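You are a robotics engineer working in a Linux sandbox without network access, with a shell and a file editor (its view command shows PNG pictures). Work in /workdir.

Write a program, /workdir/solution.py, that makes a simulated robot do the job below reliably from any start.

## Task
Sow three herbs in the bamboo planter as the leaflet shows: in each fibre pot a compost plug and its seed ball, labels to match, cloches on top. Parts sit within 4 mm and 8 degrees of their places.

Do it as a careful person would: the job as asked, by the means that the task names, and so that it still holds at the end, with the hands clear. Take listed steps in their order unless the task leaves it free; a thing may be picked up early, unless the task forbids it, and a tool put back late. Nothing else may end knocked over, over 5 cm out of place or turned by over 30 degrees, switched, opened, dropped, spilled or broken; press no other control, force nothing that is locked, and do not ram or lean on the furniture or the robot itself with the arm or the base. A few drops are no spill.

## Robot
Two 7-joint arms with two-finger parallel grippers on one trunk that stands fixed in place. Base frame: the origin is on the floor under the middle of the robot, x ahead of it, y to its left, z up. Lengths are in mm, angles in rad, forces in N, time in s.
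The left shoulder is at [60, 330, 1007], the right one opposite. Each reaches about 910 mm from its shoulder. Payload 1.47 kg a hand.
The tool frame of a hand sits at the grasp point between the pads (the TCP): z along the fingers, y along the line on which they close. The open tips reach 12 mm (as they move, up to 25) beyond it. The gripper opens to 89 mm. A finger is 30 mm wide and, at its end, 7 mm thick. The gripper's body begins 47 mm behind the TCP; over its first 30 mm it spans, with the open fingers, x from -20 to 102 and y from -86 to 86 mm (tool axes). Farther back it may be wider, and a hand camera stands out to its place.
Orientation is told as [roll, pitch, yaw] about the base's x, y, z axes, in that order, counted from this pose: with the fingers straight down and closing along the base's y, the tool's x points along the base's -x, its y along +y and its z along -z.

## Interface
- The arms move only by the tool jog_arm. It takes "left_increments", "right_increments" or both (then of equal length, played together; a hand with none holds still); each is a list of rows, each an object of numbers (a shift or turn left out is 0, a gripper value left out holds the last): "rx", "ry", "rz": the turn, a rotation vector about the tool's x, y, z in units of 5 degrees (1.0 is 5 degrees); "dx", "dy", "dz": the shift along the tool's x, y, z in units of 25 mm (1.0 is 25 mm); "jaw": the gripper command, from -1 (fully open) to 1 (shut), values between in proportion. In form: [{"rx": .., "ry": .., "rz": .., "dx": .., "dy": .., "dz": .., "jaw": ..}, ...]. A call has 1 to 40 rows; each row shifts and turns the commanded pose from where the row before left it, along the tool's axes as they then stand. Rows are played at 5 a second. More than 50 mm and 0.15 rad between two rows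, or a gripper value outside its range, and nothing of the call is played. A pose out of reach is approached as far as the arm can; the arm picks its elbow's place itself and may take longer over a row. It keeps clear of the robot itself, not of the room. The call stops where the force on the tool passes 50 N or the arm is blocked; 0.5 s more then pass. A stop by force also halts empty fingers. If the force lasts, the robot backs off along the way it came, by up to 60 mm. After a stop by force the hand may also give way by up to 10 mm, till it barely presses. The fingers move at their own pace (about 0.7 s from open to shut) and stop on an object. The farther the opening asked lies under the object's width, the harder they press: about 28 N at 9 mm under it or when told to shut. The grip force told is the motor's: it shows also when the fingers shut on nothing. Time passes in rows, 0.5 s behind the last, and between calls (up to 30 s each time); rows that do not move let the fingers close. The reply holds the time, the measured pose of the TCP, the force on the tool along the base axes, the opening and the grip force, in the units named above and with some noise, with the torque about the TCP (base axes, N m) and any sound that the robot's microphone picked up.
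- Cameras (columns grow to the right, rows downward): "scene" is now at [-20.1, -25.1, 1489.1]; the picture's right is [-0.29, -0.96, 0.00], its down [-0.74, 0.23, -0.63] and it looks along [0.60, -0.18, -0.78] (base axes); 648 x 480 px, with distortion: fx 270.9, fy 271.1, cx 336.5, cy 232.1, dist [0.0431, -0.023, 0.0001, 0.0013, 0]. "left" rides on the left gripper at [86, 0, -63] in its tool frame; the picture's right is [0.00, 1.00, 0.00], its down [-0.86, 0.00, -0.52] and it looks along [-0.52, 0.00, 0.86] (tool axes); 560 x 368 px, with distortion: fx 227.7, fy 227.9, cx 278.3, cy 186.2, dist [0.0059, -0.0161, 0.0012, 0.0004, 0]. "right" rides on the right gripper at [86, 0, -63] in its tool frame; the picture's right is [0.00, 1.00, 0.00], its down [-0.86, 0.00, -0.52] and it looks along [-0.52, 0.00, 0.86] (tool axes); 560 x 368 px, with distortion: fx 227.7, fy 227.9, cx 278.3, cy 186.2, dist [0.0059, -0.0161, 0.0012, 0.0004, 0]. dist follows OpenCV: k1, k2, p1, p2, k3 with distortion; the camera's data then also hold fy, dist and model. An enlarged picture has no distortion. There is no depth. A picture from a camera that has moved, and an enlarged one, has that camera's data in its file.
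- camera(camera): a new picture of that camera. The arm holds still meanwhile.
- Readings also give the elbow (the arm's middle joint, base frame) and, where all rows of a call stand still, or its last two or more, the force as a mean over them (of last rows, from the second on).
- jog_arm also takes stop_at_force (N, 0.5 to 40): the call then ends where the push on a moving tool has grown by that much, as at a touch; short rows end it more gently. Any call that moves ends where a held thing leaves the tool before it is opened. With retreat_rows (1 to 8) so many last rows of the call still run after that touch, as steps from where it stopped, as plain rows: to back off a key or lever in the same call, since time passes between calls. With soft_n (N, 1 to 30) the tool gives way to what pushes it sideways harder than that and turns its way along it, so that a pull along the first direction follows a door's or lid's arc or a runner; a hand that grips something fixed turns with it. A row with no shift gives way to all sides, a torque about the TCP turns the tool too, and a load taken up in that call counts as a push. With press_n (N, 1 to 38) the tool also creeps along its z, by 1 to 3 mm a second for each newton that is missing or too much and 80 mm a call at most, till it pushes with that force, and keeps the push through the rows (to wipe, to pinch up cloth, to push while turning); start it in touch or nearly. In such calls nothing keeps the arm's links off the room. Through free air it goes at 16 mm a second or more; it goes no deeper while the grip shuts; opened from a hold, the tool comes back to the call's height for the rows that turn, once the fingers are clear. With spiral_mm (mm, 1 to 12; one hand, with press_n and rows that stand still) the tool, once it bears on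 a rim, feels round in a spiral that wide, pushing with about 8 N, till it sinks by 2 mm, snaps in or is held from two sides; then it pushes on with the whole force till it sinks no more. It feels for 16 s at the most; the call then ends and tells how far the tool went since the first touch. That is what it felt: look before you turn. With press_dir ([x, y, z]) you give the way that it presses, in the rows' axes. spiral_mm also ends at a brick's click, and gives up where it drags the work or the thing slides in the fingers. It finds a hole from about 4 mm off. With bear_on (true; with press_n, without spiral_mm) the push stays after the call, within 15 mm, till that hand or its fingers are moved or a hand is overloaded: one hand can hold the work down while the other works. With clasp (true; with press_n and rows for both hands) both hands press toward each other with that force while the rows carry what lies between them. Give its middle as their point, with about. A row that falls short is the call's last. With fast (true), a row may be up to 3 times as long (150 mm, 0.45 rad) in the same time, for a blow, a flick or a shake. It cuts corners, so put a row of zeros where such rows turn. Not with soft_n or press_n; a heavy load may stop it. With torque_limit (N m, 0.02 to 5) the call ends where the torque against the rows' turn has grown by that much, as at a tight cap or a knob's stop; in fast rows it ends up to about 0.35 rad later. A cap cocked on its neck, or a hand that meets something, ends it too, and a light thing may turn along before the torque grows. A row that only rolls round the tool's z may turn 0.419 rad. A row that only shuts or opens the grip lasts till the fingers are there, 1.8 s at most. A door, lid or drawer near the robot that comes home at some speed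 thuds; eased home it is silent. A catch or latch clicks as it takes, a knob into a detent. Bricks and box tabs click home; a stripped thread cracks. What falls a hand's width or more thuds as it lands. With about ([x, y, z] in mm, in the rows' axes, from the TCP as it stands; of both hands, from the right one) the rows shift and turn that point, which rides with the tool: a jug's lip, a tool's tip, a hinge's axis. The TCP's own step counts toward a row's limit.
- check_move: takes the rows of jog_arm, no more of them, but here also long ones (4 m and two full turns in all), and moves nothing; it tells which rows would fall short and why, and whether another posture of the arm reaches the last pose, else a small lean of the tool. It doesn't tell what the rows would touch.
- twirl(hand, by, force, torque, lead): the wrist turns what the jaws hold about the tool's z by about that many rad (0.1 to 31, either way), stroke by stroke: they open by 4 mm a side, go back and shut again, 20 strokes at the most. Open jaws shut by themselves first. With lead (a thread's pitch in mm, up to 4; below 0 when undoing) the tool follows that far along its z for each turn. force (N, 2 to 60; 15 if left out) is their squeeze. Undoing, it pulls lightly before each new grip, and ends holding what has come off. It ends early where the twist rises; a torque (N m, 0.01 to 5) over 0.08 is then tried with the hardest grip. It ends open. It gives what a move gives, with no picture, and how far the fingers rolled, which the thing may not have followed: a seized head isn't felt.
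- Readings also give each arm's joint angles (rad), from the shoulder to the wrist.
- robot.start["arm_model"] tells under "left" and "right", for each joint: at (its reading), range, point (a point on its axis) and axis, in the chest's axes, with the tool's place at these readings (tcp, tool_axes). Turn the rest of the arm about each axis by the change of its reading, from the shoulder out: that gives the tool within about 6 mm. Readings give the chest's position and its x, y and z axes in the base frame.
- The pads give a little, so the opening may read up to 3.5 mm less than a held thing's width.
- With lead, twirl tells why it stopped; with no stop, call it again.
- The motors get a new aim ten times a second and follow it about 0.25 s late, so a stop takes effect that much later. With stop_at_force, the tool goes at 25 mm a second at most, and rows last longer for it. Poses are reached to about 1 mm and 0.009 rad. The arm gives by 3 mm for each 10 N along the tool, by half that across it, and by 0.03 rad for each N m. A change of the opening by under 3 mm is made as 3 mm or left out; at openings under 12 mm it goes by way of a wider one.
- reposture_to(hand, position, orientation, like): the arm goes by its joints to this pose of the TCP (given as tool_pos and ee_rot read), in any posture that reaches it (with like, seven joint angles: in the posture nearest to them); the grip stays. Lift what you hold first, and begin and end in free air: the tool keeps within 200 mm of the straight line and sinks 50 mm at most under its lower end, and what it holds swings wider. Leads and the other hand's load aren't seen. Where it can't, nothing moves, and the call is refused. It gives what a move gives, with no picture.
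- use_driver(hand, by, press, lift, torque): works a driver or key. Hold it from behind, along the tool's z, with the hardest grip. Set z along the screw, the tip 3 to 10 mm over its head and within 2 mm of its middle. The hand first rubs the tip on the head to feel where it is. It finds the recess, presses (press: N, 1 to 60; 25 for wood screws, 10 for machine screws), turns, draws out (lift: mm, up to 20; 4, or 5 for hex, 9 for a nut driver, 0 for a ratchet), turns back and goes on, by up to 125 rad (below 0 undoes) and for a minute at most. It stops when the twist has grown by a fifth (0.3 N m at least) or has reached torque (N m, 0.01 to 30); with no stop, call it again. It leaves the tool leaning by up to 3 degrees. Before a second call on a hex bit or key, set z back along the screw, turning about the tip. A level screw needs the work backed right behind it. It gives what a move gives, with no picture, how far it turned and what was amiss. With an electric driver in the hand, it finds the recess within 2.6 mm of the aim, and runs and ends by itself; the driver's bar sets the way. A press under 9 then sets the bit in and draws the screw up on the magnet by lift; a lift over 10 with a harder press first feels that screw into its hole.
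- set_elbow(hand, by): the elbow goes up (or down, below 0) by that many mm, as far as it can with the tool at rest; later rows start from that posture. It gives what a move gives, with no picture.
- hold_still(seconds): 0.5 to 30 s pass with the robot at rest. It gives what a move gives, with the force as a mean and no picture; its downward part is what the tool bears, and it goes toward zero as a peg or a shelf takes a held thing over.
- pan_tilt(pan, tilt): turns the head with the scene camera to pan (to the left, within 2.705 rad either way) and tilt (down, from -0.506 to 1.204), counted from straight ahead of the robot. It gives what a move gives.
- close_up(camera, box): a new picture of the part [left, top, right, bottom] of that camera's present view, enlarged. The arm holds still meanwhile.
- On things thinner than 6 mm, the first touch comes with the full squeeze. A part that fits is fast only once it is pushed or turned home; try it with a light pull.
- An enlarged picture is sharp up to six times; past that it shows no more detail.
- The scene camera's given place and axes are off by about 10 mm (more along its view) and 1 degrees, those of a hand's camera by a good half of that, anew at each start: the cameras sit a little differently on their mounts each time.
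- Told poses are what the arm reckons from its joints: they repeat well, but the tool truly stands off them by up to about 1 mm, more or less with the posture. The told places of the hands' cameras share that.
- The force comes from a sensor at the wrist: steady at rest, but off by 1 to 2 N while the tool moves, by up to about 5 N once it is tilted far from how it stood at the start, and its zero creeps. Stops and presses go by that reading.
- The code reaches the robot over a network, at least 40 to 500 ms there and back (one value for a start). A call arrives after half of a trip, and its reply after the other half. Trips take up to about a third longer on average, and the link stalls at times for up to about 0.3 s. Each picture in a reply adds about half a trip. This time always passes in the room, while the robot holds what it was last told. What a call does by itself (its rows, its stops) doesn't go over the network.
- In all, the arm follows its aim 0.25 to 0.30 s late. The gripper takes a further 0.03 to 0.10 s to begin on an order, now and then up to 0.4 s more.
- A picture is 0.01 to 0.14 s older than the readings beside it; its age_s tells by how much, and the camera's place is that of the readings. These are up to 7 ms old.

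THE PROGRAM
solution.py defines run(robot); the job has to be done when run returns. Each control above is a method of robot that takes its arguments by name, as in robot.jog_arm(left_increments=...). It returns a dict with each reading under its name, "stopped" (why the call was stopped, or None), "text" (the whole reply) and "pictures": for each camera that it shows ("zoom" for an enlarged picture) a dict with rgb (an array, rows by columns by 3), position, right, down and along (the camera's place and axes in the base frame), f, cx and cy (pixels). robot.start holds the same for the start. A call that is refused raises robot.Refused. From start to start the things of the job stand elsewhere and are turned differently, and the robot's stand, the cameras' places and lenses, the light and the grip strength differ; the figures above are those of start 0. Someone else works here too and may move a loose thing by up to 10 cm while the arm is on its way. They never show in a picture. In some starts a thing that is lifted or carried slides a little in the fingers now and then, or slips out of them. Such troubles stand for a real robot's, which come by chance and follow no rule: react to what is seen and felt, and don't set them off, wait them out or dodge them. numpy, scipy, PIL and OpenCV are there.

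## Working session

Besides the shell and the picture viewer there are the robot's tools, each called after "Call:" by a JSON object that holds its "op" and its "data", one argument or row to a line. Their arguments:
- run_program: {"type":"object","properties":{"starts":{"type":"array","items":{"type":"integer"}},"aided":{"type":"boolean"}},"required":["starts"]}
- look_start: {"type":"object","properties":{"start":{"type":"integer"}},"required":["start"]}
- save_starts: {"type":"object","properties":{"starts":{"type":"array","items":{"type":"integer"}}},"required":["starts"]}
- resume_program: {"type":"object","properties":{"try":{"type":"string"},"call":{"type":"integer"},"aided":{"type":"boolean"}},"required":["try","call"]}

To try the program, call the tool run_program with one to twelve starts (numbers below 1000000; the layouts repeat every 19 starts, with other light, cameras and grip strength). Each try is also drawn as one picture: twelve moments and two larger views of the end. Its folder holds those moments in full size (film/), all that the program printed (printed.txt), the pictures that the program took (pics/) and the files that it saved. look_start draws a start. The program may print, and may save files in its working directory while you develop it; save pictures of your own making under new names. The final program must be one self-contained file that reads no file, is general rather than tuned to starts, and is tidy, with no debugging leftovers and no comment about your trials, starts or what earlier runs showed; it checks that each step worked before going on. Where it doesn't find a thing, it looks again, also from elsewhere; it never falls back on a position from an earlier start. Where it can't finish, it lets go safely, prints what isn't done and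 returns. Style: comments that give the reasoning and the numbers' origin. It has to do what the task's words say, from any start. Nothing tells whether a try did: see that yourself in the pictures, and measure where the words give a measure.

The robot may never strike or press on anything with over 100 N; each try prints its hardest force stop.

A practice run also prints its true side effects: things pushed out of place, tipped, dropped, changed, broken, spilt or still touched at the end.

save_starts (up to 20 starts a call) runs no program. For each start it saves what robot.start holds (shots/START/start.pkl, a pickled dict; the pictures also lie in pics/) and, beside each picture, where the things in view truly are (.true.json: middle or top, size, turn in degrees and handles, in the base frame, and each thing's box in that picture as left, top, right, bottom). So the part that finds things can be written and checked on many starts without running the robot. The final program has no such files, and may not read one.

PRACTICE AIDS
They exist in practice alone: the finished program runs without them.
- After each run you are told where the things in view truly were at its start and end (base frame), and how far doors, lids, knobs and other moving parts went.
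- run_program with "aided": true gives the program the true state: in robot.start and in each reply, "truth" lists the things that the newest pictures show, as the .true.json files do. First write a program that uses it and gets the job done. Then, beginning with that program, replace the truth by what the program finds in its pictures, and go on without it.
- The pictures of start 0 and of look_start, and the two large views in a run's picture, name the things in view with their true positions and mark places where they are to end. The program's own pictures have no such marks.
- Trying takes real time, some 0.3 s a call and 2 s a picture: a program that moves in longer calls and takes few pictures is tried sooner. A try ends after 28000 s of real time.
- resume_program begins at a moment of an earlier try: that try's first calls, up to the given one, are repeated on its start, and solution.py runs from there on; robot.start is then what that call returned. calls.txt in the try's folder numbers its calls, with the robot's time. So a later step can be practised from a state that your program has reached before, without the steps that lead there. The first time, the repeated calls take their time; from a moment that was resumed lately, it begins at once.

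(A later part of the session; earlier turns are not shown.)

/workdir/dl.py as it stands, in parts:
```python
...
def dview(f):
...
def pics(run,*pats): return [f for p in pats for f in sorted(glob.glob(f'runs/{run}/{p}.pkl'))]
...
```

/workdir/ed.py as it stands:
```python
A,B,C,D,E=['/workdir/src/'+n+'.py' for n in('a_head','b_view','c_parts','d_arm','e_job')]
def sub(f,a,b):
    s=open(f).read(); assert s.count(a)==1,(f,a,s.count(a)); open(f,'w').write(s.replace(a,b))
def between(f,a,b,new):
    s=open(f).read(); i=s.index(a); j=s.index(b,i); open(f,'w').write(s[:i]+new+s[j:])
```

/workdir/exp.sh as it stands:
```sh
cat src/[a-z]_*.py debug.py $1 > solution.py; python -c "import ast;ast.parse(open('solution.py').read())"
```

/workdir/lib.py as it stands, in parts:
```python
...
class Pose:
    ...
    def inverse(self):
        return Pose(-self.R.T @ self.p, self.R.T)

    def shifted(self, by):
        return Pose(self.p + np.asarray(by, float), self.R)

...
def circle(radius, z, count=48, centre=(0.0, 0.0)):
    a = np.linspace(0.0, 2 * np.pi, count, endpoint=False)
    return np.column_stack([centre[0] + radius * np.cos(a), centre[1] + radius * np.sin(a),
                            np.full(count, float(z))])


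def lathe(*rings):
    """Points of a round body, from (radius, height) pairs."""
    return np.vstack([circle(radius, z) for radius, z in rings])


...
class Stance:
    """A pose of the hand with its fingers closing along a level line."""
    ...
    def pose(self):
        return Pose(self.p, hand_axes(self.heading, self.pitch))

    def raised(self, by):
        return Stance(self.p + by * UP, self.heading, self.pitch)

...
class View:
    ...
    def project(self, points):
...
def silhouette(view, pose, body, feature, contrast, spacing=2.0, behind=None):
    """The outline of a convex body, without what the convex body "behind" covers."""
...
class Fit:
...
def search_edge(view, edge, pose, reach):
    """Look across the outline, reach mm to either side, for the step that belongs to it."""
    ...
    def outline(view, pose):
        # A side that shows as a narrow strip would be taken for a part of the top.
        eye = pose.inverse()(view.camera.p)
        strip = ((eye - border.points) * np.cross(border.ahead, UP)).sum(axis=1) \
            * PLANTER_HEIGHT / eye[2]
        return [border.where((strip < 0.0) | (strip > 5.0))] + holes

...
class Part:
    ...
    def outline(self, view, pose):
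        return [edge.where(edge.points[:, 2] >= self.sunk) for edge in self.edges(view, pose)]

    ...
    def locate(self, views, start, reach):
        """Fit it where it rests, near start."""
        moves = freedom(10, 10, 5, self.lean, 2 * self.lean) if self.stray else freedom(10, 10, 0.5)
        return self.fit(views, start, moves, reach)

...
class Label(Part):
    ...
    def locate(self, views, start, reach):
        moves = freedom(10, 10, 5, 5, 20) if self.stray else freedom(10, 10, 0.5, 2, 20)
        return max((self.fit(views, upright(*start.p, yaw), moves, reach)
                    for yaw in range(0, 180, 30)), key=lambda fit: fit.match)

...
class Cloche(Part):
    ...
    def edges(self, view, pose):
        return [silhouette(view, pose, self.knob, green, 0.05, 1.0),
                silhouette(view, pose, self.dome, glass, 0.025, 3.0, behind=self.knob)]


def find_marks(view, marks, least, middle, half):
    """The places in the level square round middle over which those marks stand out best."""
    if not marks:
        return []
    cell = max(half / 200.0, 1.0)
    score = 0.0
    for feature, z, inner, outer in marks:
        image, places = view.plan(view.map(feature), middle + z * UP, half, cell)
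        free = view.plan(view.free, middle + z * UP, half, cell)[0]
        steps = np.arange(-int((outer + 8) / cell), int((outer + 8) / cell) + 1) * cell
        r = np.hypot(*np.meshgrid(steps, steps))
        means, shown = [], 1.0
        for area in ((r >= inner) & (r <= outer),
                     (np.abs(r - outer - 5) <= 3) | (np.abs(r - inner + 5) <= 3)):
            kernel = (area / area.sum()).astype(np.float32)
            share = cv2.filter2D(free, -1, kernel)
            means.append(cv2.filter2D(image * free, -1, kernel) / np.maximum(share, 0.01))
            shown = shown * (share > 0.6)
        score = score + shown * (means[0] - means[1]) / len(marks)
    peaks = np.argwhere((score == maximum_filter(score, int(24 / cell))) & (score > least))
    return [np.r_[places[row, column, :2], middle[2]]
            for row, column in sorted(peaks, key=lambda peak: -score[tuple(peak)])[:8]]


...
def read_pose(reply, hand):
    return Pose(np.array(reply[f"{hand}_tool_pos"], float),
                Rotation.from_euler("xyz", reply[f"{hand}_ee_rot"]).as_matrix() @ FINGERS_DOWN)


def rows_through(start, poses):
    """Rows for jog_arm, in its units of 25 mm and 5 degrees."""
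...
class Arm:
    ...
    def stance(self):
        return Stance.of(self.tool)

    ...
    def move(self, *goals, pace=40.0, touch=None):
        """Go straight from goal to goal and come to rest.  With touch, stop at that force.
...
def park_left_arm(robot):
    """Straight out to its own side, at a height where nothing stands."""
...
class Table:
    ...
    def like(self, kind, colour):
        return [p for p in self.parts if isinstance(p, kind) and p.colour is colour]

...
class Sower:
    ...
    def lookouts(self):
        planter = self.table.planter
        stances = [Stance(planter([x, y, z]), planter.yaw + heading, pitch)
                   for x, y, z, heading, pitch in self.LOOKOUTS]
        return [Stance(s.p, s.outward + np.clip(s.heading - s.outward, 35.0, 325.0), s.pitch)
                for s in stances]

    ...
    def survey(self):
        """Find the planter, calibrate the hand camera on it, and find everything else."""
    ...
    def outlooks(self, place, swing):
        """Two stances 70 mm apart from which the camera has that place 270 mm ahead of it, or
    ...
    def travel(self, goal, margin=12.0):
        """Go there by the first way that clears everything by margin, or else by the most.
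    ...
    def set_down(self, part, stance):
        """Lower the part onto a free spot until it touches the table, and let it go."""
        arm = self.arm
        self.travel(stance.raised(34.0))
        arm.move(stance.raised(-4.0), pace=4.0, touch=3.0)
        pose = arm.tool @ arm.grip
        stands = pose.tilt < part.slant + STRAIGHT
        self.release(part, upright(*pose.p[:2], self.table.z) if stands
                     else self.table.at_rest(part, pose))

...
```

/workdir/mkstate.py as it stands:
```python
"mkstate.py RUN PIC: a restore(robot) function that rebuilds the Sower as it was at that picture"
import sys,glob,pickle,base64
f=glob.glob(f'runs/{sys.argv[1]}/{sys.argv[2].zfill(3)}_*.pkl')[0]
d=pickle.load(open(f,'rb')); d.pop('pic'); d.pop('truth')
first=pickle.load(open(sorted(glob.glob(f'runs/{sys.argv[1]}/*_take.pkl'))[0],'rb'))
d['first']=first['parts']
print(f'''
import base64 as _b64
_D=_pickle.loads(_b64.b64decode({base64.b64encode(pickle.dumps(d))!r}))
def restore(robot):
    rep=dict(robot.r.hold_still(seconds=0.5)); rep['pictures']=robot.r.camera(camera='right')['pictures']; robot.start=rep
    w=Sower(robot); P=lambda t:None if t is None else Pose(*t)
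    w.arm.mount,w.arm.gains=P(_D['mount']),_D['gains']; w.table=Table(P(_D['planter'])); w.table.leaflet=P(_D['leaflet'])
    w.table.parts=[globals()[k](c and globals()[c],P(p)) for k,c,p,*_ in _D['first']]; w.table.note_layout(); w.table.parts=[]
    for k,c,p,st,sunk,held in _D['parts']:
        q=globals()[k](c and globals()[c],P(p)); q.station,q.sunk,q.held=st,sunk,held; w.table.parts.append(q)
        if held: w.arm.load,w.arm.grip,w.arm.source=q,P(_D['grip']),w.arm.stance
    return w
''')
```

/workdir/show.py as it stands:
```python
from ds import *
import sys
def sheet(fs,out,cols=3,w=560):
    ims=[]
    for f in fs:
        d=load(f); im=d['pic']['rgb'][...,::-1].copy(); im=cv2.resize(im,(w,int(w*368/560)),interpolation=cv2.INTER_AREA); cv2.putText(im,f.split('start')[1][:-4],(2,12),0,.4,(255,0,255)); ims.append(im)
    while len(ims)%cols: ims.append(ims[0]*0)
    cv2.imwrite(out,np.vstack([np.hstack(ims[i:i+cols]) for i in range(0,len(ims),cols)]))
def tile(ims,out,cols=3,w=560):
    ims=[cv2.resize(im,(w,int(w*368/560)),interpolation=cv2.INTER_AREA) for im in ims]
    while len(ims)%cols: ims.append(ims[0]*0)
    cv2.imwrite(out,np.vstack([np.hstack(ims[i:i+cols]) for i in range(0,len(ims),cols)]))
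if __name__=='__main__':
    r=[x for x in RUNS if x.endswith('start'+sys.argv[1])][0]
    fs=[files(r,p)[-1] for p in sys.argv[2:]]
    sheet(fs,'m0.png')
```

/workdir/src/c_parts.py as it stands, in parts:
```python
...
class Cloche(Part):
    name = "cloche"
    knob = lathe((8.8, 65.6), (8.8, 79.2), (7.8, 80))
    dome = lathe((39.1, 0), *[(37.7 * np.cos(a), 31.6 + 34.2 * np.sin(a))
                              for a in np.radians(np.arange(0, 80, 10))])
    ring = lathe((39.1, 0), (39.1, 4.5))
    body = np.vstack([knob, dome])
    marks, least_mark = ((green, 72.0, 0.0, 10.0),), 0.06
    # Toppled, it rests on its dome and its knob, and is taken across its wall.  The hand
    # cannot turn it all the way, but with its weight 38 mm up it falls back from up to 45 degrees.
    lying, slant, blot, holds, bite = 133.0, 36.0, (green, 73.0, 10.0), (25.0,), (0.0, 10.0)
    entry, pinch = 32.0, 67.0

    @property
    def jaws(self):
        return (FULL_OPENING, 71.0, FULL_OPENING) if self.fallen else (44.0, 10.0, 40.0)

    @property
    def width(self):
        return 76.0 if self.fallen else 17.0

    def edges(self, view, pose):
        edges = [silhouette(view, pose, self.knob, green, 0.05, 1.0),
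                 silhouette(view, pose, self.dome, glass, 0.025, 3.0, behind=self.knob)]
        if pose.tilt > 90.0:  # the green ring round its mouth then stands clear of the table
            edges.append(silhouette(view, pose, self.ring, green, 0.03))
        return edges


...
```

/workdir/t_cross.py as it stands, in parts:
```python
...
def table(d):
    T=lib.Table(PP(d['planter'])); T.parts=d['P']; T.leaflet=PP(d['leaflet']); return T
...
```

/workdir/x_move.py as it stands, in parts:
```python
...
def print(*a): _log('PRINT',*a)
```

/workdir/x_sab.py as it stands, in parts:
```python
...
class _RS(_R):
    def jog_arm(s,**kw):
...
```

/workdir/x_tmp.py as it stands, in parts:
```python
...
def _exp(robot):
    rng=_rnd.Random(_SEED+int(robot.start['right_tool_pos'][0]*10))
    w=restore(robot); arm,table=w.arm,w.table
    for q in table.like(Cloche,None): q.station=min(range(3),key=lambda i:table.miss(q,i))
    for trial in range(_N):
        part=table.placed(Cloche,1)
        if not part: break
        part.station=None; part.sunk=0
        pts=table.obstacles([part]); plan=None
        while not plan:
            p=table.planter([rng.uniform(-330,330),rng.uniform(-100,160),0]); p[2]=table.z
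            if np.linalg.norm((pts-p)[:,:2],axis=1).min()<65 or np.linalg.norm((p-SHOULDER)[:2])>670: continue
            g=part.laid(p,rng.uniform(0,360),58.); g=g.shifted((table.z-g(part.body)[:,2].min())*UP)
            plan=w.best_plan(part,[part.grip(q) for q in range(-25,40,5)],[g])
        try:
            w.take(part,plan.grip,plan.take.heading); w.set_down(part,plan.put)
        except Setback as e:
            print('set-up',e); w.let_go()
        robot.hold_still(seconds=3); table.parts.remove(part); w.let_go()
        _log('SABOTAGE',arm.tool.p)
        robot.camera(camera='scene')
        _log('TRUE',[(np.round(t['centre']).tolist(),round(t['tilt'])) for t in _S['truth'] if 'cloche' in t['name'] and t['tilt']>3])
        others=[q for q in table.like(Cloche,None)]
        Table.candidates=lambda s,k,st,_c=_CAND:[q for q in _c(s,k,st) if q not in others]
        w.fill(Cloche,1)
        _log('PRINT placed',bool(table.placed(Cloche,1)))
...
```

```bash
cd /workdir && cat src/[a-z]_*.py > lib.py && cat > t_top.py <<'EOF'
from dl import *
import lib
fs=pics('052_start63','005_*','006_*')+pics('051_start63','007_*','015_*')
ims=[]
for f in fs:
    d,v=dview(f); p=[q for q in d['P'] if isinstance(q,lib.Cloche) and q.pose.tilt>90][0]; p.stray=True
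    fit=p.locate([v],p.pose,8.0); out=[]
    im=cv2.cvtColor(np.clip(v.rgb,0,255).astype(np.uint8),cv2.COLOR_RGB2BGR)
    for e in p.outline(v,fit.pose):
        found,n,good,seen=lib.search_edge(v,e,fit.pose,1.0); m=((v.project(fit.pose(e.points))-found)*n).sum(1)
        ok=good&(abs(m)<0.8); out.append((len(ok),int(seen.sum()),int(ok.sum())))
        for px,o in zip(v.project(fit.pose(e.points)),ok): cv2.circle(im,tuple(px.round().astype(int).tolist()),1,(0,255,0) if o else (0,0,255),-1)
    print(f[-24:],round(fit.match,2),out); ims.append(im)
cv2.imwrite('m0.png',np.vstack([np.hstack(ims[:2]),np.hstack(ims[2:])]))
EOF
python t_top.py
```

```text
rt63/005_Cloche_take.pkl 0.6 [(82, 82, 69), (95, 95, 50), (127, 127, 63)]
rt63/006_Cloche_take.pkl 0.57 [(82, 71, 62), (90, 71, 36), (127, 99, 39)]
rt63/007_Cloche_take.pkl 0.76 [(83, 83, 43), (109, 109, 78), (127, 127, 121)]
rt63/015_Cloche_take.pkl 0.55 [(82, 75, 72), (91, 70, 23), (127, 97, 37)]
```

View /workdir/m0.png

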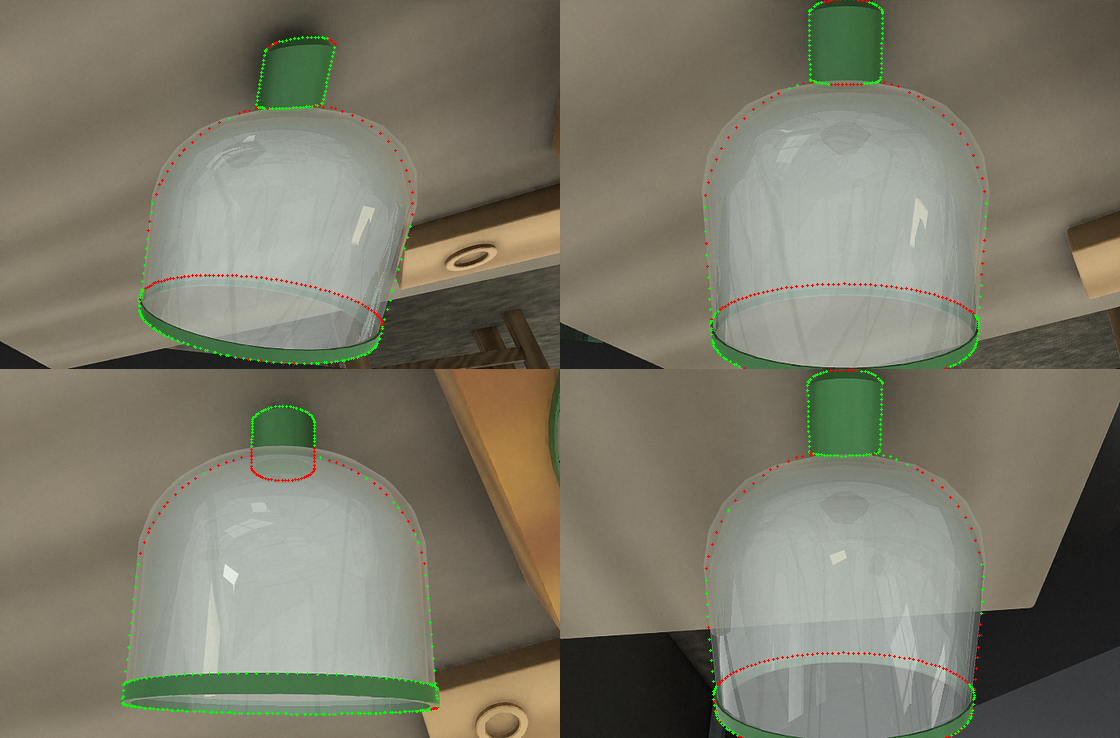

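```bash
cd /workdir && python - <<'EOF'
from ed import *
between(C,'''        edges = [silhouette(view, pose, self.knob''','''

def find_marks''','''        return [silhouette(view, pose, self.knob, green, 0.05, 1.0),
                silhouette(view, pose, self.dome, glass, 0.025, 3.0, behind=self.knob)]
''')
sub(C,'''    ring = lathe((39.1, 0), (39.1, 4.5))
''','')
EOF
cat src/[a-z]_*.py > lib.py && cat > t_top2.py <<'EOF'
from dl import *
import lib,itertools
fs=pics('052_start63','005_*','006_*','003_*')+pics('051_start63','005_*','007_*','015_*')
S=[]
for f in fs:
    d,v=dview(f); p=[q for q in d['P'] if isinstance(q,lib.Cloche) and q.pose.tilt>90]
    if p: p[0].stray=True; S.append((p[0],v))
N=[]
for f in pics('043_start63','*Cloche_take')[-2:]+pics('043_start65','*Cloche_take')[-3:]+pics('043_start70','*Cloche_take')[-3:]:
    d,v=dview(f); N.append((min((q for q in d['P'] if isinstance(q,lib.Cloche)),key=lambda q:np.linalg.norm(q.middle-d['pose'][0])),v))
base=None;res=[]
for r,z0,top in [(37.7,31.6,65.8)]+list(itertools.product((37.2,37.7),(35,38,41),(65.5,66.5,67.5))):
    lib.Cloche.dome=lib.lathe((39.1,0),*[(r*np.cos(a),z0+(top-z0)*np.sin(a)) for a in np.radians(np.arange(0,80,10))])
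    a=[p.locate([v],p.pose,8.0) for p,v in S]; b=[p.locate([v],p.pose,8.0) for p,v in N]
    P=np.array([f.pose.p for f in b]); base=P if base is None else base
    print(r,z0,top,np.round([f.match for f in a],2),round(np.mean([f.match for f in b]),2),'shift',np.linalg.norm(P-base,axis=1).max().round(2))
EOF
python t_top2.py
```

```text
37.7 31.6 65.8 [0.66 0.7  0.65 0.61 0.62] 0.93 shift 0.0
37.2 35 65.5 [0.67 0.67 0.67 0.62 0.65] 0.94 shift 0.09
37.2 35 66.5 [0.69 0.71 0.68 0.67 0.68] 0.93 shift 0.1
37.2 35 67.5 [0.69 0.73 0.69 0.67 0.7 ] 0.92 shift 0.15
37.2 38 65.5 [0.74 0.75 0.7  0.76 0.74] 0.92 shift 0.21
37.2 38 66.5 [0.77 0.79 0.72 0.74 0.78] 0.91 shift 0.19
37.2 38 67.5 [0.73 0.76 0.71 0.72 0.74] 0.94 shift 0.16
37.2 41 65.5 [0.77 0.83 0.71 0.78 0.77] 0.98 shift 0.21
37.2 41 66.5 [0.77 0.75 0.71 0.78 0.78] 0.98 shift 0.21
37.2 41 67.5 [0.69 0.64 0.7  0.76 0.69] 0.98 shift 0.22
37.7 35 65.5 [0.71 0.71 0.65 0.63 0.65] 0.91 shift 0.11
37.7 35 66.5 [0.73 0.73 0.68 0.71 0.69] 0.91 shift 0.11
37.7 35 67.5 [0.75 0.73 0.7  0.7  0.69] 0.9 shift 0.14
37.7 38 65.5 [0.77 0.74 0.73 0.77 0.77] 0.96 shift 0.17
37.7 38 66.5 [0.78 0.78 0.75 0.78 0.77] 0.98 shift 0.19
37.7 38 67.5 [0.76 0.75 0.71 0.78 0.74] 0.99 shift 0.2
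37.7 41 65.5 [0.77 0.84 0.74 0.77 0.77] 0.96 shift 0.15
37.7 41 66.5 [0.79 0.72 0.73 0.78 0.73] 0.94 shift 0.14
37.7 41 67.5 [0.73 0.66 0.73 0.78 0.74] 0.92 shift 0.15
```

```bash
cd /workdir && python - <<'EOF'
from ed import *
sub(C,'(37.7 * np.cos(a), 31.6 + 34.2 * np.sin(a))','(37.6 * np.cos(a), 39.0 + 27.3 * np.sin(a))')
EOF
(python mkstate.py 043_start63 68; echo "_SEED=3;_N=6"; cat x_top.py) > x_tmp.py; sh exp.sh x_tmp.py
```

```text
(no output)
```

Call:
{"op": "resume_program", "data": {
  "try": "043_start63",
  "call": 275,
  "aided": true
}}

```text
start 63: the program ran to its end; ended at 1300 s after 322 calls; force stops 0; side effects: none; picture: runs/053_start63/film.png
truly, at the start (base frame, mm): bamboo planter middle [642.0, -233.0, 757.0], turned -33.0 degrees; fibre pot middle [408.0, -159.0, 769.0], turned -52.0 degrees; compost plug middle [311.0, -74.0, 761.0], turned -54.0 degrees; red seed ball middle [523.0, -292.0, 761.0], turned -43.0 degrees; red basil label middle [611.0, -388.0, 794.0], turned -47.0 degrees; clear cloche middle [761.0, -519.0, 780.0], turned -35.0 degrees; fibre pot middle [469.0, -92.0, 769.0], turned -43.0 degrees; compost plug middle [375.0, -39.0, 761.0], turned -60.0 degrees; yellow seed ball middle [450.0, -224.0, 761.0], turned -43.0 degrees; yellow dill label middle [644.0, -425.0, 794.0], turned -47.0 degrees; clear cloche middle [900.0, -318.0, 780.0], turned -34.0 degrees; fibre pot middle [526.0, -19.0, 769.0], turned -56.0 degrees; compost plug middle [444.0, 28.0, 761.0], turned -14.0 degrees; blue seed ball middle [486.0, -258.0, 761.0], turned -43.0 degrees; blue parsley label middle [577.0, -351.0, 794.0], turned -47.0 degrees; clear cloche middle [893.0, -490.0, 780.0], turned -41.0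 degrees
truly, at the end (base frame, mm): bamboo planter middle [642.0, -233.0, 757.0], turned -33.0 degrees; fibre pot middle [636.0, -241.0, 777.0], turned -51.0 degrees; compost plug middle [562.0, -193.0, 772.0], turned -53.0 degrees; red seed ball middle [562.0, -194.0, 791.0], turned 2.0 degrees; red basil label middle [593.0, -146.0, 794.0], turned -33.0 degrees; clear cloche middle [479.0, -60.0, 772.0], turned 138.0 degrees; fibre pot middle [711.0, -291.0, 777.0], turned -74.0 degrees; compost plug middle [636.0, -242.0, 772.0], turned -61.0 degrees; yellow seed ball middle [636.0, -243.0, 791.0], turned -43.0 degrees; yellow dill label middle [667.0, -193.0, 794.0], turned -33.0 degrees; clear cloche middle [563.0, -195.0, 814.0], turned -46.0 degrees; fibre pot middle [563.0, -194.0, 777.0], turned -55.0 degrees; compost plug middle [712.0, -290.0, 772.0], turned -16.0 degrees; blue seed ball middle [710.0, -289.0, 791.0], turned -73.0 degrees; blue parsley label middle [740.0, -243.0, 794.0], turned -33.0 degrees; clear cloche middle [709.0, -289.0, 814.0], turned -59.0 degrees
Station 2: the cloche is not where it was.
set-up the hand was stopped on its way
Station 2: the cloche is not where it was.
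Station 2: the cloche is not where it was.
Station 2: the cloche is not where it was.
Station 2: the cloche is not where it was.
Station 2: the cloche is not where it was.
Station 2: the cloche is not where it was.
```

```bash
cd /workdir && grep -h "TRUE\|PLAN\|PRINT\|heard" runs/053*/log.txt | cut -c1-130;  grep -h "fit.*tilt 13" runs/053*/log.txt | awk '{printf "%s ",$7}'
```

```text
[15 556s] TRUE [([488.0, -89.0, 772.0], 133)]
[24 579s] PLAN cloche 1 [467. -67. 798.] Cloche tilt 133 take 135 -1 put 136 -1 [303. -67. 788.] False
[36 611s] PLAN cloche 1 [289. -55. 798.] Cloche tilt 133 take 135 -37 put 136 60 [300. -64. 784.] False
[50 642s] PLAN cloche 1 [294. -58. 738.] Cloche tilt 0 take 150 0 put 150 0 [ 635. -241.  864.] True
[68 676s] PRINT placed True
[82 706s] TRUE [([531.0, -34.0, 772.0], 133)]
[87 717s] PLAN cloche 1 [525.  -5. 798.] Cloche tilt 133 take 102 -1 put 136 -1 [303. -67. 788.] False
[99 750s] PLAN cloche 1 [290. -55. 832.] Cloche tilt 133 take 135 -37 put 136 60 [300. -64. 784.] False
[103 757s] PRINT Station 2: the cloche is not where it was.
[116 794s] PLAN cloche 1 [275. -46. 798.] Cloche tilt 133 take 150 -37 put 136 60 [300. -64. 784.] False
[129 832s] PLAN cloche 1 [294. -59. 738.] Cloche tilt 0 take 150 0 put 150 0 [ 636. -241.  864.] True
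[148 867s] PRINT placed True
[156 884s] PRINT set-up the hand was stopped on its way
[164 903s] TRUE []
[169 912s] PRINT placed True
[184 947s] TRUE [([406.0, -157.0, 772.0], 133)]
[189 958s] PLAN cloche 1 [ 405. -127.  798.] Cloche tilt 133 take 90 -37 put 136 60 [300. -64. 784.] False
[202 1001s] PLAN cloche 1 [294. -59. 738.] Cloche tilt 0 take 150 0 put 150 0 [ 635. -242.  864.] True
[219 1033s] PRINT placed True
[234 1066s] TRUE [([479.0, -60.0, 772.0], 133)]
[239 1074s] PLAN cloche 1 [500. -80. 798.] Cloche tilt 133 take 139 61 put 136 -36 [320. -83. 786.] False
[244 1093s] PRINT Station 2: the cloche is not where it was.
[254 1116s] PLAN cloche 1 [500. -79. 798.] Cloche tilt 133 take 138 61 put 136 -36 [320. -83. 786.] False
[259 1134s] PRINT Station 2: the cloche is not where it was.
[269 1157s] PLAN cloche 1 [500. -79. 798.] Cloche tilt 133 take 138 64 put 136 -33 [319. -83. 787.] False
[274 1174s] PRINT Station 2: the cloche is not where it was.
[284 1197s] PLAN cloche 1 [500. -79. 798.] Cloche tilt 133 take 138 61 put 136 -36 [320. -83. 786.] False
[289 1216s] PRINT Station 2: the cloche is not where it was.
[299 1239s] PLAN cloche 1 [499. -80. 798.] Cloche tilt 133 take 136 64 put 136 -33 [319. -83. 787.] False
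[304 1257s] PRINT Station 2: the cloche is not where it was.
[314 1280s] PLAN cloche 1 [499. -80. 798.] Cloche tilt 133 take 137 61 put 136 -36 [320. -83. 786.] False
[319 1298s] PRINT Station 2: the cloche is not where it was.
[320 1300s] PRINT placed False
0.79 0.64 0.65 0.79 0.11 0.63 0.78 0.50 0.48 0.56 0.48 0.55 0.49 
```

```bash
cd /workdir && awk -F'[][ ]' '($2>=93 && $2<=99)||($2>=150 && $2<=158)' runs/053_start63/log.txt | cut -c1-290
```

```text
[93 739s]   move [527.8 -22.9 787.4] 101 -0.4 top 787 {'pace': 6.0, 'touch': 4.0} err [-0.   0.9  0.3] [ 0.2 -0.1  0.1] q [ 0.3  0.5  0.3  1.9 -0.2  0.8  2.1] F [0.1, -0.8, 0.5] 88.8 0.0 
[94 740s]   jaws 71.0 75.6 11.5
[95 742s]   move [527.9 -22.  822. ] 101 -0.6 top 822 {'pace': 12.0} err [ 0.3 -0.3  0.3] [ 0.  -0.1  0. ] q [ 0.3  0.5  0.3  1.8 -0.2  0.8  2.1] F [0.2, -0.3, 0.1] 75.6 11.5 
[96 746s]   move [302.8 -66.7 822.3] 136 -1.0 top 822 {'pace': 30.0} err [-0.1 -0.2  0.5] [-0.  -0.2 -0.1] q [ 0.3 -0.1  0.5  2.6  0.1  0.6  1.5] F [-0.2, -0.6, 0.9] 75.2 10.4 
[97 747s]    reply ["stopped in row 2 (right hand): the force on the tool changed by as much as was asked; the commanded pose now lies on the row's line, as far along as the tool go"] [302.9, -66.7, 822.3] [0.0, -0.5, 0.1] 75.2
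[97 747s]   move [302.8 -66.7 784. ] 136 -1.0 top 784 {'pace': 4.0, 'touch': 3.0} err [ 0.1 -0.  38.3] [-0.  -0.2 -0.1] q [ 0.3 -0.1  0.5  2.6  0.1  0.6  1.5] F [0.0, -0.5, 0.1] 75.2 10.4 STOPPED
[98 748s]   jaws 89.0 88.4 0.0
[99 750s]   move [303.  -66.6 893.5] 136 -0.9 top 893 {'pace': 15.0} err [-0.3 -0.1  0.6] [-0.1  0.4  0. ] q [ 0.4 -0.3  0.4  2.5  0.2  0.9  1.4] F [0.0, -0.4, 0.4] 88.4 0.0 
[99 750s] PLAN cloche 1 [290. -55. 832.] Cloche tilt 133 take 135 -37 put 136 60 [300. -64. 784.] False
[99 750s]   jaws 89.0 88.4 0.0
[150 872s]   move [ 630.4 -239.1  907.8] 150 -10.0 top 908 {'pace': 40.0} err [-0.7  0.4  0.2] [ 0.2 -0.2  0.1] q [0.  0.5 0.1 1.5 0.1 1.3 0.6] F [-0.2, -0.4, 0.1] 44.0 0.0 
[151 874s]   move [ 630.4 -239.1  896.2] 150 -10.0 top 896 {'pace': 10.0, 'touch': 8.0} err [-0.3 -0.3 -0.4] [ 0.2 -0.2  0.1] q [0.  0.5 0.1 1.5 0.1 1.2 0.6] F [-0.2, -0.4, 0.2] 43.6 0.1 
[152 874s]   fit 38 cloche m 0.91 seen 0.94 d [ 0.16 -0.04  0.04] tilt 0.6 | est-true [-0.59  0.52 -2.03] tilt 0
[153 876s]   move [ 630.6 -239.2  865.2] 150 -10.0 top 865 {'pace': 6.0, 'touch': 4.0} err [ 0.4 -0.2  0.3] [-0.1  0.4  0.2] q [0.  0.6 0.1 1.5 0.1 1.2 0.6] F [-0.4, -0.4, 0.2] 43.6 0.2 
[154 878s]   jaws 10.0 18.0 19.4
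[155 880s]   move [ 631.  -239.4  899.8] 150 -10.3 top 900 {'pace': 12.0} err [ 0.  -0.1  0. ] [-0.2  0.1  0. ] q [0.  0.5 0.1 1.5 0.1 1.3 0.6] F [-0.1, -0.3, -0.1] 18.0 19.8 
[156 884s]   move [443.6  72.3 890.4] 107 48.0 top 970 {'pace': 30.0} err [ 17.8 -28.5  80.6] [4.9 1.7 3.5] q [ 0.9  0.6  0.2  1.2 -0.7  1.8  2.3] F [1.3, -0.6, 1.5] 18.0 19.7 STOPPED
[156 884s] PRINT set-up the hand was stopped on its way
[157 889s]   move [ 631.  -239.4  939.8] 150 -10.3 top 971 {'pace': 30.0} err [ 0.8  1.3 -1. ] [ 0.1 -0.1  0.3] q [0.  0.5 0.1 1.4 0.1 1.4 0.6] F [-0.1, -0.5, 0.0] 18.0 19.0 
[158 892s]   move [ 631.  -239.4  899.8] 150 -10.3 top 900 {'pace': 10.0, 'touch': 8.0} err [-0.3  0.8 -0.4] [ 0.1 -0.1  0.3] q [0.  0.5 0.1 1.5 0.1 1.3 0.6] F [-0.3, -0.2, 0.2] 18.0 20.1 
```

```bash
cd /workdir && python - <<'EOF'
from ed import *
sub(C,'''        return [silhouette(view, pose, self.knob, green, 0.05, 1.0),
                silhouette(view, pose, self.dome, glass, 0.025, 3.0, behind=self.knob)]
''','''        # Seen into its mouth, the green ring round that shows in place of the knob.
        near = self.knob if pose.inverse()(view.camera.p)[2] > 0.0 else self.ring
        return [silhouette(view, pose, near, green, 0.05, 1.0),
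                silhouette(view, pose, self.dome, glass, 0.025, 3.0, behind=near)]
''')
sub(C,'''    body = np.vstack([knob, dome])
''','''    ring = lathe((39.1, 0), (39.1, 4.5))
    body = np.vstack([knob, dome])
''')
sub(E,'''        arm.move(stance.raised(-4.0), pace=4.0, touch=3.0)
        pose = arm.tool @ arm.grip
''','''        for _ in range(3):  # well over the table, a jolt may have passed for the touch
            if arm.tool.p[2] > stance.p[2] + 8.0:
                arm.move(stance.raised(-4.0), pace=4.0, touch=3.0)
        pose = arm.tool @ arm.grip
''')
import cv2,numpy as np
ims=[cv2.resize(cv2.imread(f'runs/043_start{s}/film/05_'+[f for f in __import__('os').listdir(f'runs/043_start{s}/film') if f.startswith('05_')][0][3:]),(480,330)) for s in (63,66,69,71,73,74)]
cv2.imwrite('m0.png',np.vstack([np.hstack(ims[:3]),np.hstack(ims[3:])]))
EOF
```

```text
(no output)
```

View /workdir/m0.png

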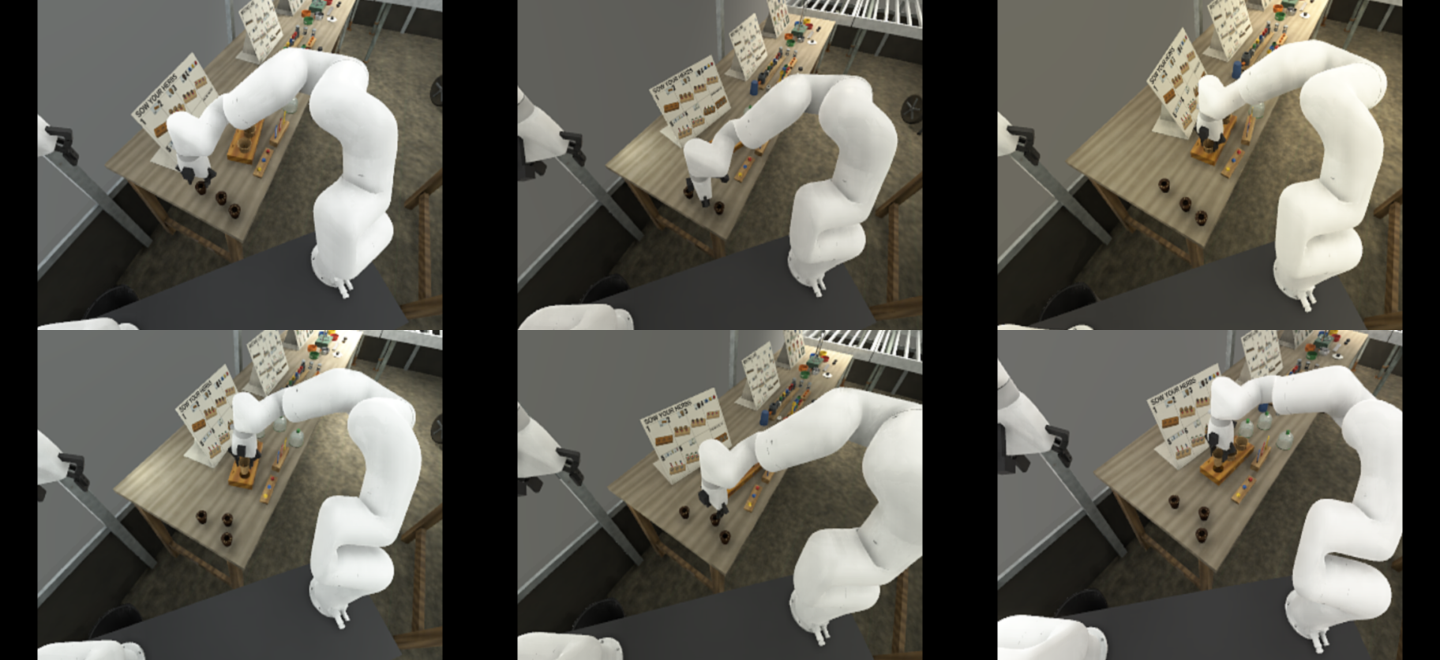

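```bash
cd /workdir && cat > x_park.py <<'EOF'

def _exp(robot):
    w=Sower(robot); park_left_arm(robot); w.survey(); arm,table=w.arm,w.table
    plug=max(table.like(Plug,None),key=lambda p:p.pose.p[1])
    for goal in (None,[280.,450.,1100.]):
        if goal:
            rep=robot.hold_still(seconds=0.5); start=read_pose(rep,'left'); g=np.array(goal)
            rep=robot.jog_arm(left_increments=rows_through(start,[start.shifted((g-start.p)*(i+1)/6) for i in range(6)]))
            print('left',rep['left_tool_pos'],rep['left_elbow'],rep['left_joint angles'],rep.get('stopped'))
        res=[]
        place=np.r_[plug.pose.p[:2],table.z+25]
        S=[Stance(place+[0,100,30],135,0),Stance(place+[-70,70,30],135,0),Stance(place+[0,100,30],100,30)]+[s for sw in (0,-80,80) for s in w.outlooks(place,sw) or ()]
        for s in S:
            try: w.travel(s,margin=60.); res.append('ok')
            except Setback as e: res.append(str(e)[:20]+str(s.p.round()))
        print(goal,res); w.travel(w.lookouts()[1])
_run=_exp
EOF
sh exp.sh x_park.py
```

```text
(no output)
```

Call:
{"op": "run_program", "data": {
  "starts": [1,5],
  "aided": true
}}

```text
start 1: the program ran to its end; ended at 146 s after 42 calls; force stops 0; side effects: none; picture: runs/054_start1/film.png
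truly, at the start (base frame, mm): bamboo planter middle [675.0, -230.0, 757.0], turned -47.0 degrees; fibre pot middle [362.0, -131.0, 769.0], turned -35.0 degrees; compost plug middle [315.0, -64.0, 761.0], turned -23.0 degrees; red seed ball middle [555.0, -277.0, 761.0], turned -31.0 degrees; red basil label middle [649.0, -365.0, 794.0], turned -45.0 degrees; clear cloche middle [747.0, -478.0, 780.0], turned -50.0 degrees; fibre pot middle [450.0, -68.0, 769.0], turned -31.0 degrees; compost plug middle [389.0, -17.0, 761.0], turned -42.0 degrees; yellow seed ball middle [470.0, -225.0, 761.0], turned -31.0 degrees; yellow dill label middle [684.0, -401.0, 794.0], turned -45.0 degrees; clear cloche middle [818.0, -401.0, 780.0], turned -51.0 degrees; fibre pot middle [550.0, -27.0, 769.0], turned -31.0 degrees; compost plug middle [479.0, 78.0, 761.0], turned -43.0 degrees; blue seed ball middle [512.0, -251.0, 761.0], turned -31.0 degrees; blue parsley label middle [614.0, -330.0, 794.0], turned -45.0 degrees; clear cloche middle [842.0, -550.0, 780.0], turned -50.0 degrees
truly, at the end (base frame, mm): bamboo planter middle [675.0, -230.0, 757.0], turned -47.0 degrees; fibre pot middle [362.0, -131.0, 769.0], turned -35.0 degrees; compost plug middle [315.0, -64.0, 761.0], turned -23.0 degrees; red seed ball middle [555.0, -277.0, 761.0], turned -31.0 degrees; red basil label middle [649.0, -365.0, 794.0], turned -45.0 degrees; clear cloche middle [747.0, -478.0, 780.0], turned -50.0 degrees; fibre pot middle [450.0, -68.0, 769.0], turned -31.0 degrees; compost plug middle [389.0, -17.0, 761.0], turned -42.0 degrees; yellow seed ball middle [470.0, -225.0, 761.0], turned -31.0 degrees; yellow dill label middle [684.0, -401.0, 794.0], turned -45.0 degrees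; clear cloche middle [818.0, -401.0, 780.0], turned -51.0 degrees; fibre pot middle [550.0, -27.0, 769.0], turned -31.0 degrees; compost plug middle [479.0, 78.0, 761.0], turned -43.0 degrees; blue seed ball middle [512.0, -251.0, 761.0], turned -31.0 degrees; blue parsley label middle [614.0, -330.0, 794.0], turned -45.0 degrees; clear cloche middle [842.0, -550.0, 780.0], turned -50.0 degrees
None ['ok', 'ok', 'there is no free way[476. 177. 794.]', 'ok', 'ok', 'ok', 'ok', 'ok', 'ok']
left [279.9, 450.0, 1100.3] [-98.0, 516.2, 1177.9] [0.747, -1.103, -0.581, 2.236, -0.541, 1.885, -2.866] None
[280.0, 450.0, 1100.0] ['ok', 'ok', 'there is no free way[476. 177. 794.]', 'ok', 'ok', 'ok', 'ok', 'ok', 'ok']

start 5: the program ran to its end; ended at 140 s after 42 calls; force stops 0; side effects: none; picture: runs/054_start5/film.png
truly, at the start (base frame, mm): bamboo planter middle [661.0, -236.0, 757.0], turned -56.0 degrees; fibre pot middle [401.0, -163.0, 769.0], turned -74.0 degrees; compost plug middle [332.0, -100.0, 761.0], turned -69.0 degrees; red seed ball middle [523.0, -323.0, 761.0], turned -45.0 degrees; red basil label middle [626.0, -393.0, 794.0], turned -48.0 degrees; clear cloche middle [746.0, -492.0, 780.0], turned -47.0 degrees; fibre pot middle [492.0, -119.0, 769.0], turned -37.0 degrees; compost plug middle [376.0, -37.0, 761.0], turned -45.0 degrees; yellow seed ball middle [452.0, -252.0, 761.0], turned -45.0 degrees; yellow dill label middle [659.0, -430.0, 794.0], turned -48.0 degrees; clear cloche middle [855.0, -355.0, 780.0], turned -39.0 degrees; fibre pot middle [604.0, 12.0, 769.0], turned -55.0 degrees; compost plug middle [519.0, 75.0, 761.0], turned -23.0 degrees; blue seed ball middle [487.0, -287.0, 761.0], turned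 -45.0 degrees; blue parsley label middle [592.0, -356.0, 794.0], turned -48.0 degrees; clear cloche middle [837.0, -564.0, 780.0], turned -51.0 degrees
truly, at the end (base frame, mm): bamboo planter middle [661.0, -236.0, 757.0], turned -56.0 degrees; fibre pot middle [401.0, -163.0, 769.0], turned -74.0 degrees; compost plug middle [332.0, -100.0, 761.0], turned -69.0 degrees; red seed ball middle [523.0, -323.0, 761.0], turned -45.0 degrees; red basil label middle [626.0, -393.0, 794.0], turned -48.0 degrees; clear cloche middle [746.0, -492.0, 780.0], turned -47.0 degrees; fibre pot middle [492.0, -119.0, 769.0], turned -37.0 degrees; compost plug middle [376.0, -37.0, 761.0], turned -45.0 degrees; yellow seed ball middle [452.0, -252.0, 761.0], turned -45.0 degrees; yellow dill label middle [659.0, -430.0, 794.0], turned -48.0 degrees; clear cloche middle [855.0, -355.0, 780.0], turned -39.0 degrees; fibre pot middle [604.0, 12.0, 769.0], turned -55.0 degrees; compost plug middle [519.0, 75.0, 761.0], turned -23.0 degrees; blue seed ball middle [487.0, -287.0, 761.0], turned -45.0 degrees; blue parsley label middle [592.0, -356.0, 794.0], turned -48.0 degrees; clear cloche middle [837.0, -564.0, 780.0], turned -51.0 degrees
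None ['ok', 'ok', 'there is no free way[518. 174. 793.]', 'ok', 'ok', 'ok', 'ok', 'ok', 'ok']
left [280.6, 450.3, 1100.6] [-119.0, 451.0, 1212.1] [0.473, -0.963, -0.51, 2.258, -0.419, 1.765, -3.061] None
[280.0, 450.0, 1100.0] ['ok', 'ok', 'there is no free way[518. 174. 793.]', 'ok', 'ok', 'ok', 'ok', 'ok', 'ok']
```

```bash
cd /workdir && sed -i 's/p=table.planter(\[rng.uniform(-330,330)/p=table.planter([rng.uniform(-250,330)/; s/>670: continue/>700: continue/' x_top.py; (python mkstate.py 043_start65 67; echo "_SEED=5;_N=7"; cat x_top.py) > x_tmp.py; sh exp.sh x_tmp.py
```

```text
(no output)
```

Call:
{"op": "resume_program", "data": {
  "try": "043_start65",
  "call": 270,
  "aided": true
}}

```text
start 65: the program ran to its end; ended at 1265 s after 393 calls; force stops 0; side effects: none; picture: runs/055_start65/film.png
truly, at the start (base frame, mm): bamboo planter middle [659.0, -216.0, 757.0], turned -43.0 degrees; fibre pot middle [388.0, -172.0, 769.0], turned -46.0 degrees; compost plug middle [347.0, -93.0, 761.0], turned -31.0 degrees; red seed ball middle [552.0, -273.0, 761.0], turned -42.0 degrees; red basil label middle [654.0, -378.0, 794.0], turned -42.0 degrees; clear cloche middle [751.0, -473.0, 780.0], turned -46.0 degrees; fibre pot middle [492.0, -104.0, 769.0], turned -38.0 degrees; compost plug middle [401.0, -52.0, 761.0], turned -40.0 degrees; yellow seed ball middle [478.0, -207.0, 761.0], turned -42.0 degrees; yellow dill label middle [691.0, -411.0, 794.0], turned -42.0 degrees; clear cloche middle [883.0, -345.0, 780.0], turned -69.0 degrees; fibre pot middle [539.0, -25.0, 769.0], turned -60.0 degrees; compost plug middle [466.0, 55.0, 761.0], turned -60.0 degrees; blue seed ball middle [515.0, -240.0, 761.0],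 turned -42.0 degrees; blue parsley label middle [617.0, -344.0, 794.0], turned -42.0 degrees; clear cloche middle [849.0, -520.0, 780.0], turned -31.0 degrees
truly, at the end (base frame, mm): bamboo planter middle [659.0, -216.0, 757.0], turned -43.0 degrees; fibre pot middle [587.0, -164.0, 777.0], turned -46.0 degrees; compost plug middle [652.0, -225.0, 772.0], turned -28.0 degrees; red seed ball middle [587.0, -163.0, 791.0], turned -72.0 degrees; red basil label middle [627.0, -122.0, 794.0], turned -43.0 degrees; clear cloche middle [652.0, -224.0, 814.0], turned 119.0 degrees; fibre pot middle [715.0, -284.0, 777.0], turned -23.0 degrees; compost plug middle [715.0, -284.0, 772.0], turned -89.0 degrees; yellow seed ball middle [652.0, -225.0, 791.0], turned -42.0 degrees; yellow dill label middle [690.0, -183.0, 794.0], turned -43.0 degrees; clear cloche middle [587.0, -163.0, 814.0], turned -99.0 degrees; fibre pot middle [651.0, -224.0, 777.0], turned -60.0 degrees; compost plug middle [588.0, -164.0, 772.0], turned -60.0 degrees; blue seed ball middle [715.0, -283.0, 791.0], turned -87.0 degrees; blue parsley label middle [754.0, -244.0, 794.0], turned -43.0 degrees; clear cloche middle [715.0, -284.0, 814.0], turned -61.0 degrees
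Station 2: the cloche is not where it was.
```

```bash
cd /workdir && grep -h "TRUE\|PLAN\|PRINT\|heard" runs/055*/log.txt | cut -c1-130;  grep -h "fit.*tilt 13" runs/055*/log.txt | awk '{printf "%s ",$7}'
```

```text
[15 493s] TRUE [([469.0, -40.0, 772.0], 133)]
[20 503s] PLAN cloche 1 [491. -59. 800.] Cloche tilt 133 take 138 61 put 133 -36 [475.  44. 788.] False
[32 536s] PLAN cloche 1 [482.  37. 740.] Cloche tilt 0 take 135 0 put 135 0 [ 651. -224.  866.] True
[50 566s] PRINT placed True
[65 598s] TRUE [([463.0, -124.0, 772.0], 131)]
[70 608s] PLAN cloche 1 [ 443. -103.  800.] Cloche tilt 133 take 134 -31 put 223 66 [456.  43. 786.] False
[84 644s] PLAN cloche 1 [450.  37. 740.] Cloche tilt 0 take 135 0 put 135 0 [ 652. -224.  866.] True
[101 674s] PRINT placed True
[115 701s] TRUE [([399.0, -95.0, 772.0], 133)]
[120 709s] PLAN cloche 1 [ 395. -125.  800.] Cloche tilt 133 take 82 61 put 133 -36 [475.  44. 788.] False
[132 746s] PLAN cloche 1 [482.  37. 740.] Cloche tilt 0 take 135 0 put 135 0 [ 652. -224.  866.] True
[150 776s] PRINT placed True
[165 805s] TRUE [([417.0, -91.0, 772.0], 133)]
[170 812s] PLAN cloche 1 [ 445. -100.  800.] Cloche tilt 133 take 162 61 put 133 -36 [475.  44. 788.] False
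[182 846s] PLAN cloche 1 [482.  38. 740.] Cloche tilt 0 take 135 0 put 135 0 [ 652. -224.  866.] True
[200 876s] PRINT placed True
[214 903s] TRUE [([493.0, -75.0, 772.0], 131)]
[219 913s] PLAN cloche 1 [488. -47. 800.] Cloche tilt 133 take 102 -31 put 223 66 [456.  43. 786.] False
[232 949s] PLAN cloche 1 [450.  38. 740.] Cloche tilt 0 take 135 0 put 135 0 [ 652. -224.  866.] True
[238 960s] PRINT Station 2: the cloche is not where it was.
[247 979s] PLAN cloche 1 [497.  81. 800.] Cloche tilt 133 take 223 -1 put 133 -1 [459.  61. 790.] False
[259 1008s] PLAN cloche 1 [446.  76. 800.] Cloche tilt 133 take 133 -37 put 133 60 [457.  64. 786.] False
[270 1031s] PLAN cloche 1 [451.  71. 740.] Cloche tilt 0 take 135 0 put 135 0 [ 652. -224.  866.] True
[288 1061s] PRINT placed True
[303 1090s] TRUE [([449.0, -34.0, 772.0], 133)]
[308 1099s] PLAN cloche 1 [471. -55. 800.] Cloche tilt 133 take 136 64 put 133 -33 [475.  44. 788.] False
[320 1133s] PLAN cloche 1 [483.  36. 740.] Cloche tilt 0 take 135 0 put 135 0 [ 652. -224.  866.] True
[338 1162s] PRINT placed True
[353 1192s] TRUE [([477.0, -128.0, 772.0], 131)]
[358 1199s] PLAN cloche 1 [ 507. -127.  800.] Cloche tilt 133 take 182 64 put 133 -33 [475.  44. 788.] False
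[372 1234s] PLAN cloche 1 [482.  38. 740.] Cloche tilt 0 take 135 0 put 135 0 [ 652. -224.  866.] True
[391 1265s] PRINT placed True
0.98 0.73 0.73 1.00 1.00 0.78 0.00 0.92 0.70 0.99 0.98 0.98 
```

```bash
cd /workdir && awk 'length>100' src/*.py; sed -n '/^class Cloche/,/^def find_marks/p' src/c_parts.py; sed -n '/    def plan(self, part, station)/,/taking and putting/p;/    def set_down/,/    def centre/p' src/e_job.py; sh build.sh; cp -r src src_v5; grep -n "open(\|pickle\|truth\|_log" solution.py
```

```text
class Cloche(Part):
    name = "cloche"
    knob = lathe((8.8, 65.6), (8.8, 79.2), (7.8, 80))
    dome = lathe((39.1, 0), *[(37.6 * np.cos(a), 39.0 + 27.3 * np.sin(a))
                              for a in np.radians(np.arange(0, 80, 10))])
    ring = lathe((39.1, 0), (39.1, 4.5))
    body = np.vstack([knob, dome])
    marks, least_mark = ((green, 72.0, 0.0, 10.0),), 0.06
    # Toppled, it rests on its dome and its knob, and is taken across its wall.  The hand
    # cannot turn it all the way, but with its weight 38 mm up it falls back from up to 45 degrees.
    lying, slant, blot, holds, bite = 133.0, 36.0, (green, 73.0, 10.0), (25.0,), (0.0, 10.0)
    entry, pinch = 32.0, 67.0

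    @property
    def jaws(self):
        return (FULL_OPENING, 71.0, FULL_OPENING) if self.fallen else (44.0, 10.0, 40.0)

    @property
    def width(self):
        return 76.0 if self.fallen else 17.0

    def edges(self, view, pose):
        # Seen into its mouth, the green ring round that shows in place of the knob.
        near = self.knob if pose.inverse()(view.camera.p)[2] > 0.0 else self.ring
        return [silhouette(view, pose, near, green, 0.05, 1.0),
                silhouette(view, pose, self.dome, glass, 0.025, 3.0, behind=near)]


def find_marks(view, marks, least, middle, half):
    def plan(self, part, station):
        """A fallen part is first stood up on a free spot; a label cannot stand, and goes straight
        to its slot.  If it lies awkwardly for that, it is laid down again across the arm's way."""
        seat = [self.table.seat(part, station).shifted(part.drop * UP)]
        if not part.fallen:
            pitches = sorted(range(-25 if part.pose.tilt > STRAIGHT else 0, 60, 5), key=abs)
            return self.best_plan(part, [part.grip(pitch) for pitch in pitches], seat, station)
        across = self.table.free_poses(part, part.lying, (90.0, 270.0))
        standing = self.table.free_poses(part, part.slant, range(0, 360, 90 if part.slant else 360))
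        best = (seat, station) if isinstance(part, Label) else (standing, None)
        choices = [(part.holds[0], *best)] + [(height, across, None) for height in part.holds]
        plans = (self.best_plan(part, [part.righting_grip(pitch, height)
                                       for pitch in range(-165, 166, 3)], goals, place)
                 for height, goals, place in choices)
        return next(filter(None, plans), None)

    # ---- taking and putting
    def set_down(self, part, stance):
        """Lower the part onto a free spot until it touches the table, and let it go."""
        arm = self.arm
        self.travel(stance.raised(34.0))
        for _ in range(3):  # well over the table, a jolt may have passed for the touch
            if arm.tool.p[2] > stance.p[2] + 8.0:
                arm.move(stance.raised(-4.0), pace=4.0, touch=3.0)
        pose = arm.tool @ arm.grip
        stands = pose.tilt < part.slant + STRAIGHT
        self.release(part, upright(*pose.p[:2], self.table.z) if stands
                     else self.table.at_rest(part, pose))

    def release(self, part, pose):
        arm = self.arm
        arm.set_jaws(part.jaws[2])
        arm.load, part.held, part.pose = None, False, pose
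        clear = pose(part.body)[:, 2].max() + 20.0 - lowest(arm.tool, hand_boxes(arm.opening))
        arm.move(arm.stance.raised(max(clear, 45.0)), pace=15.0)

    def centre(self, part, station):
1753 solution.py
```

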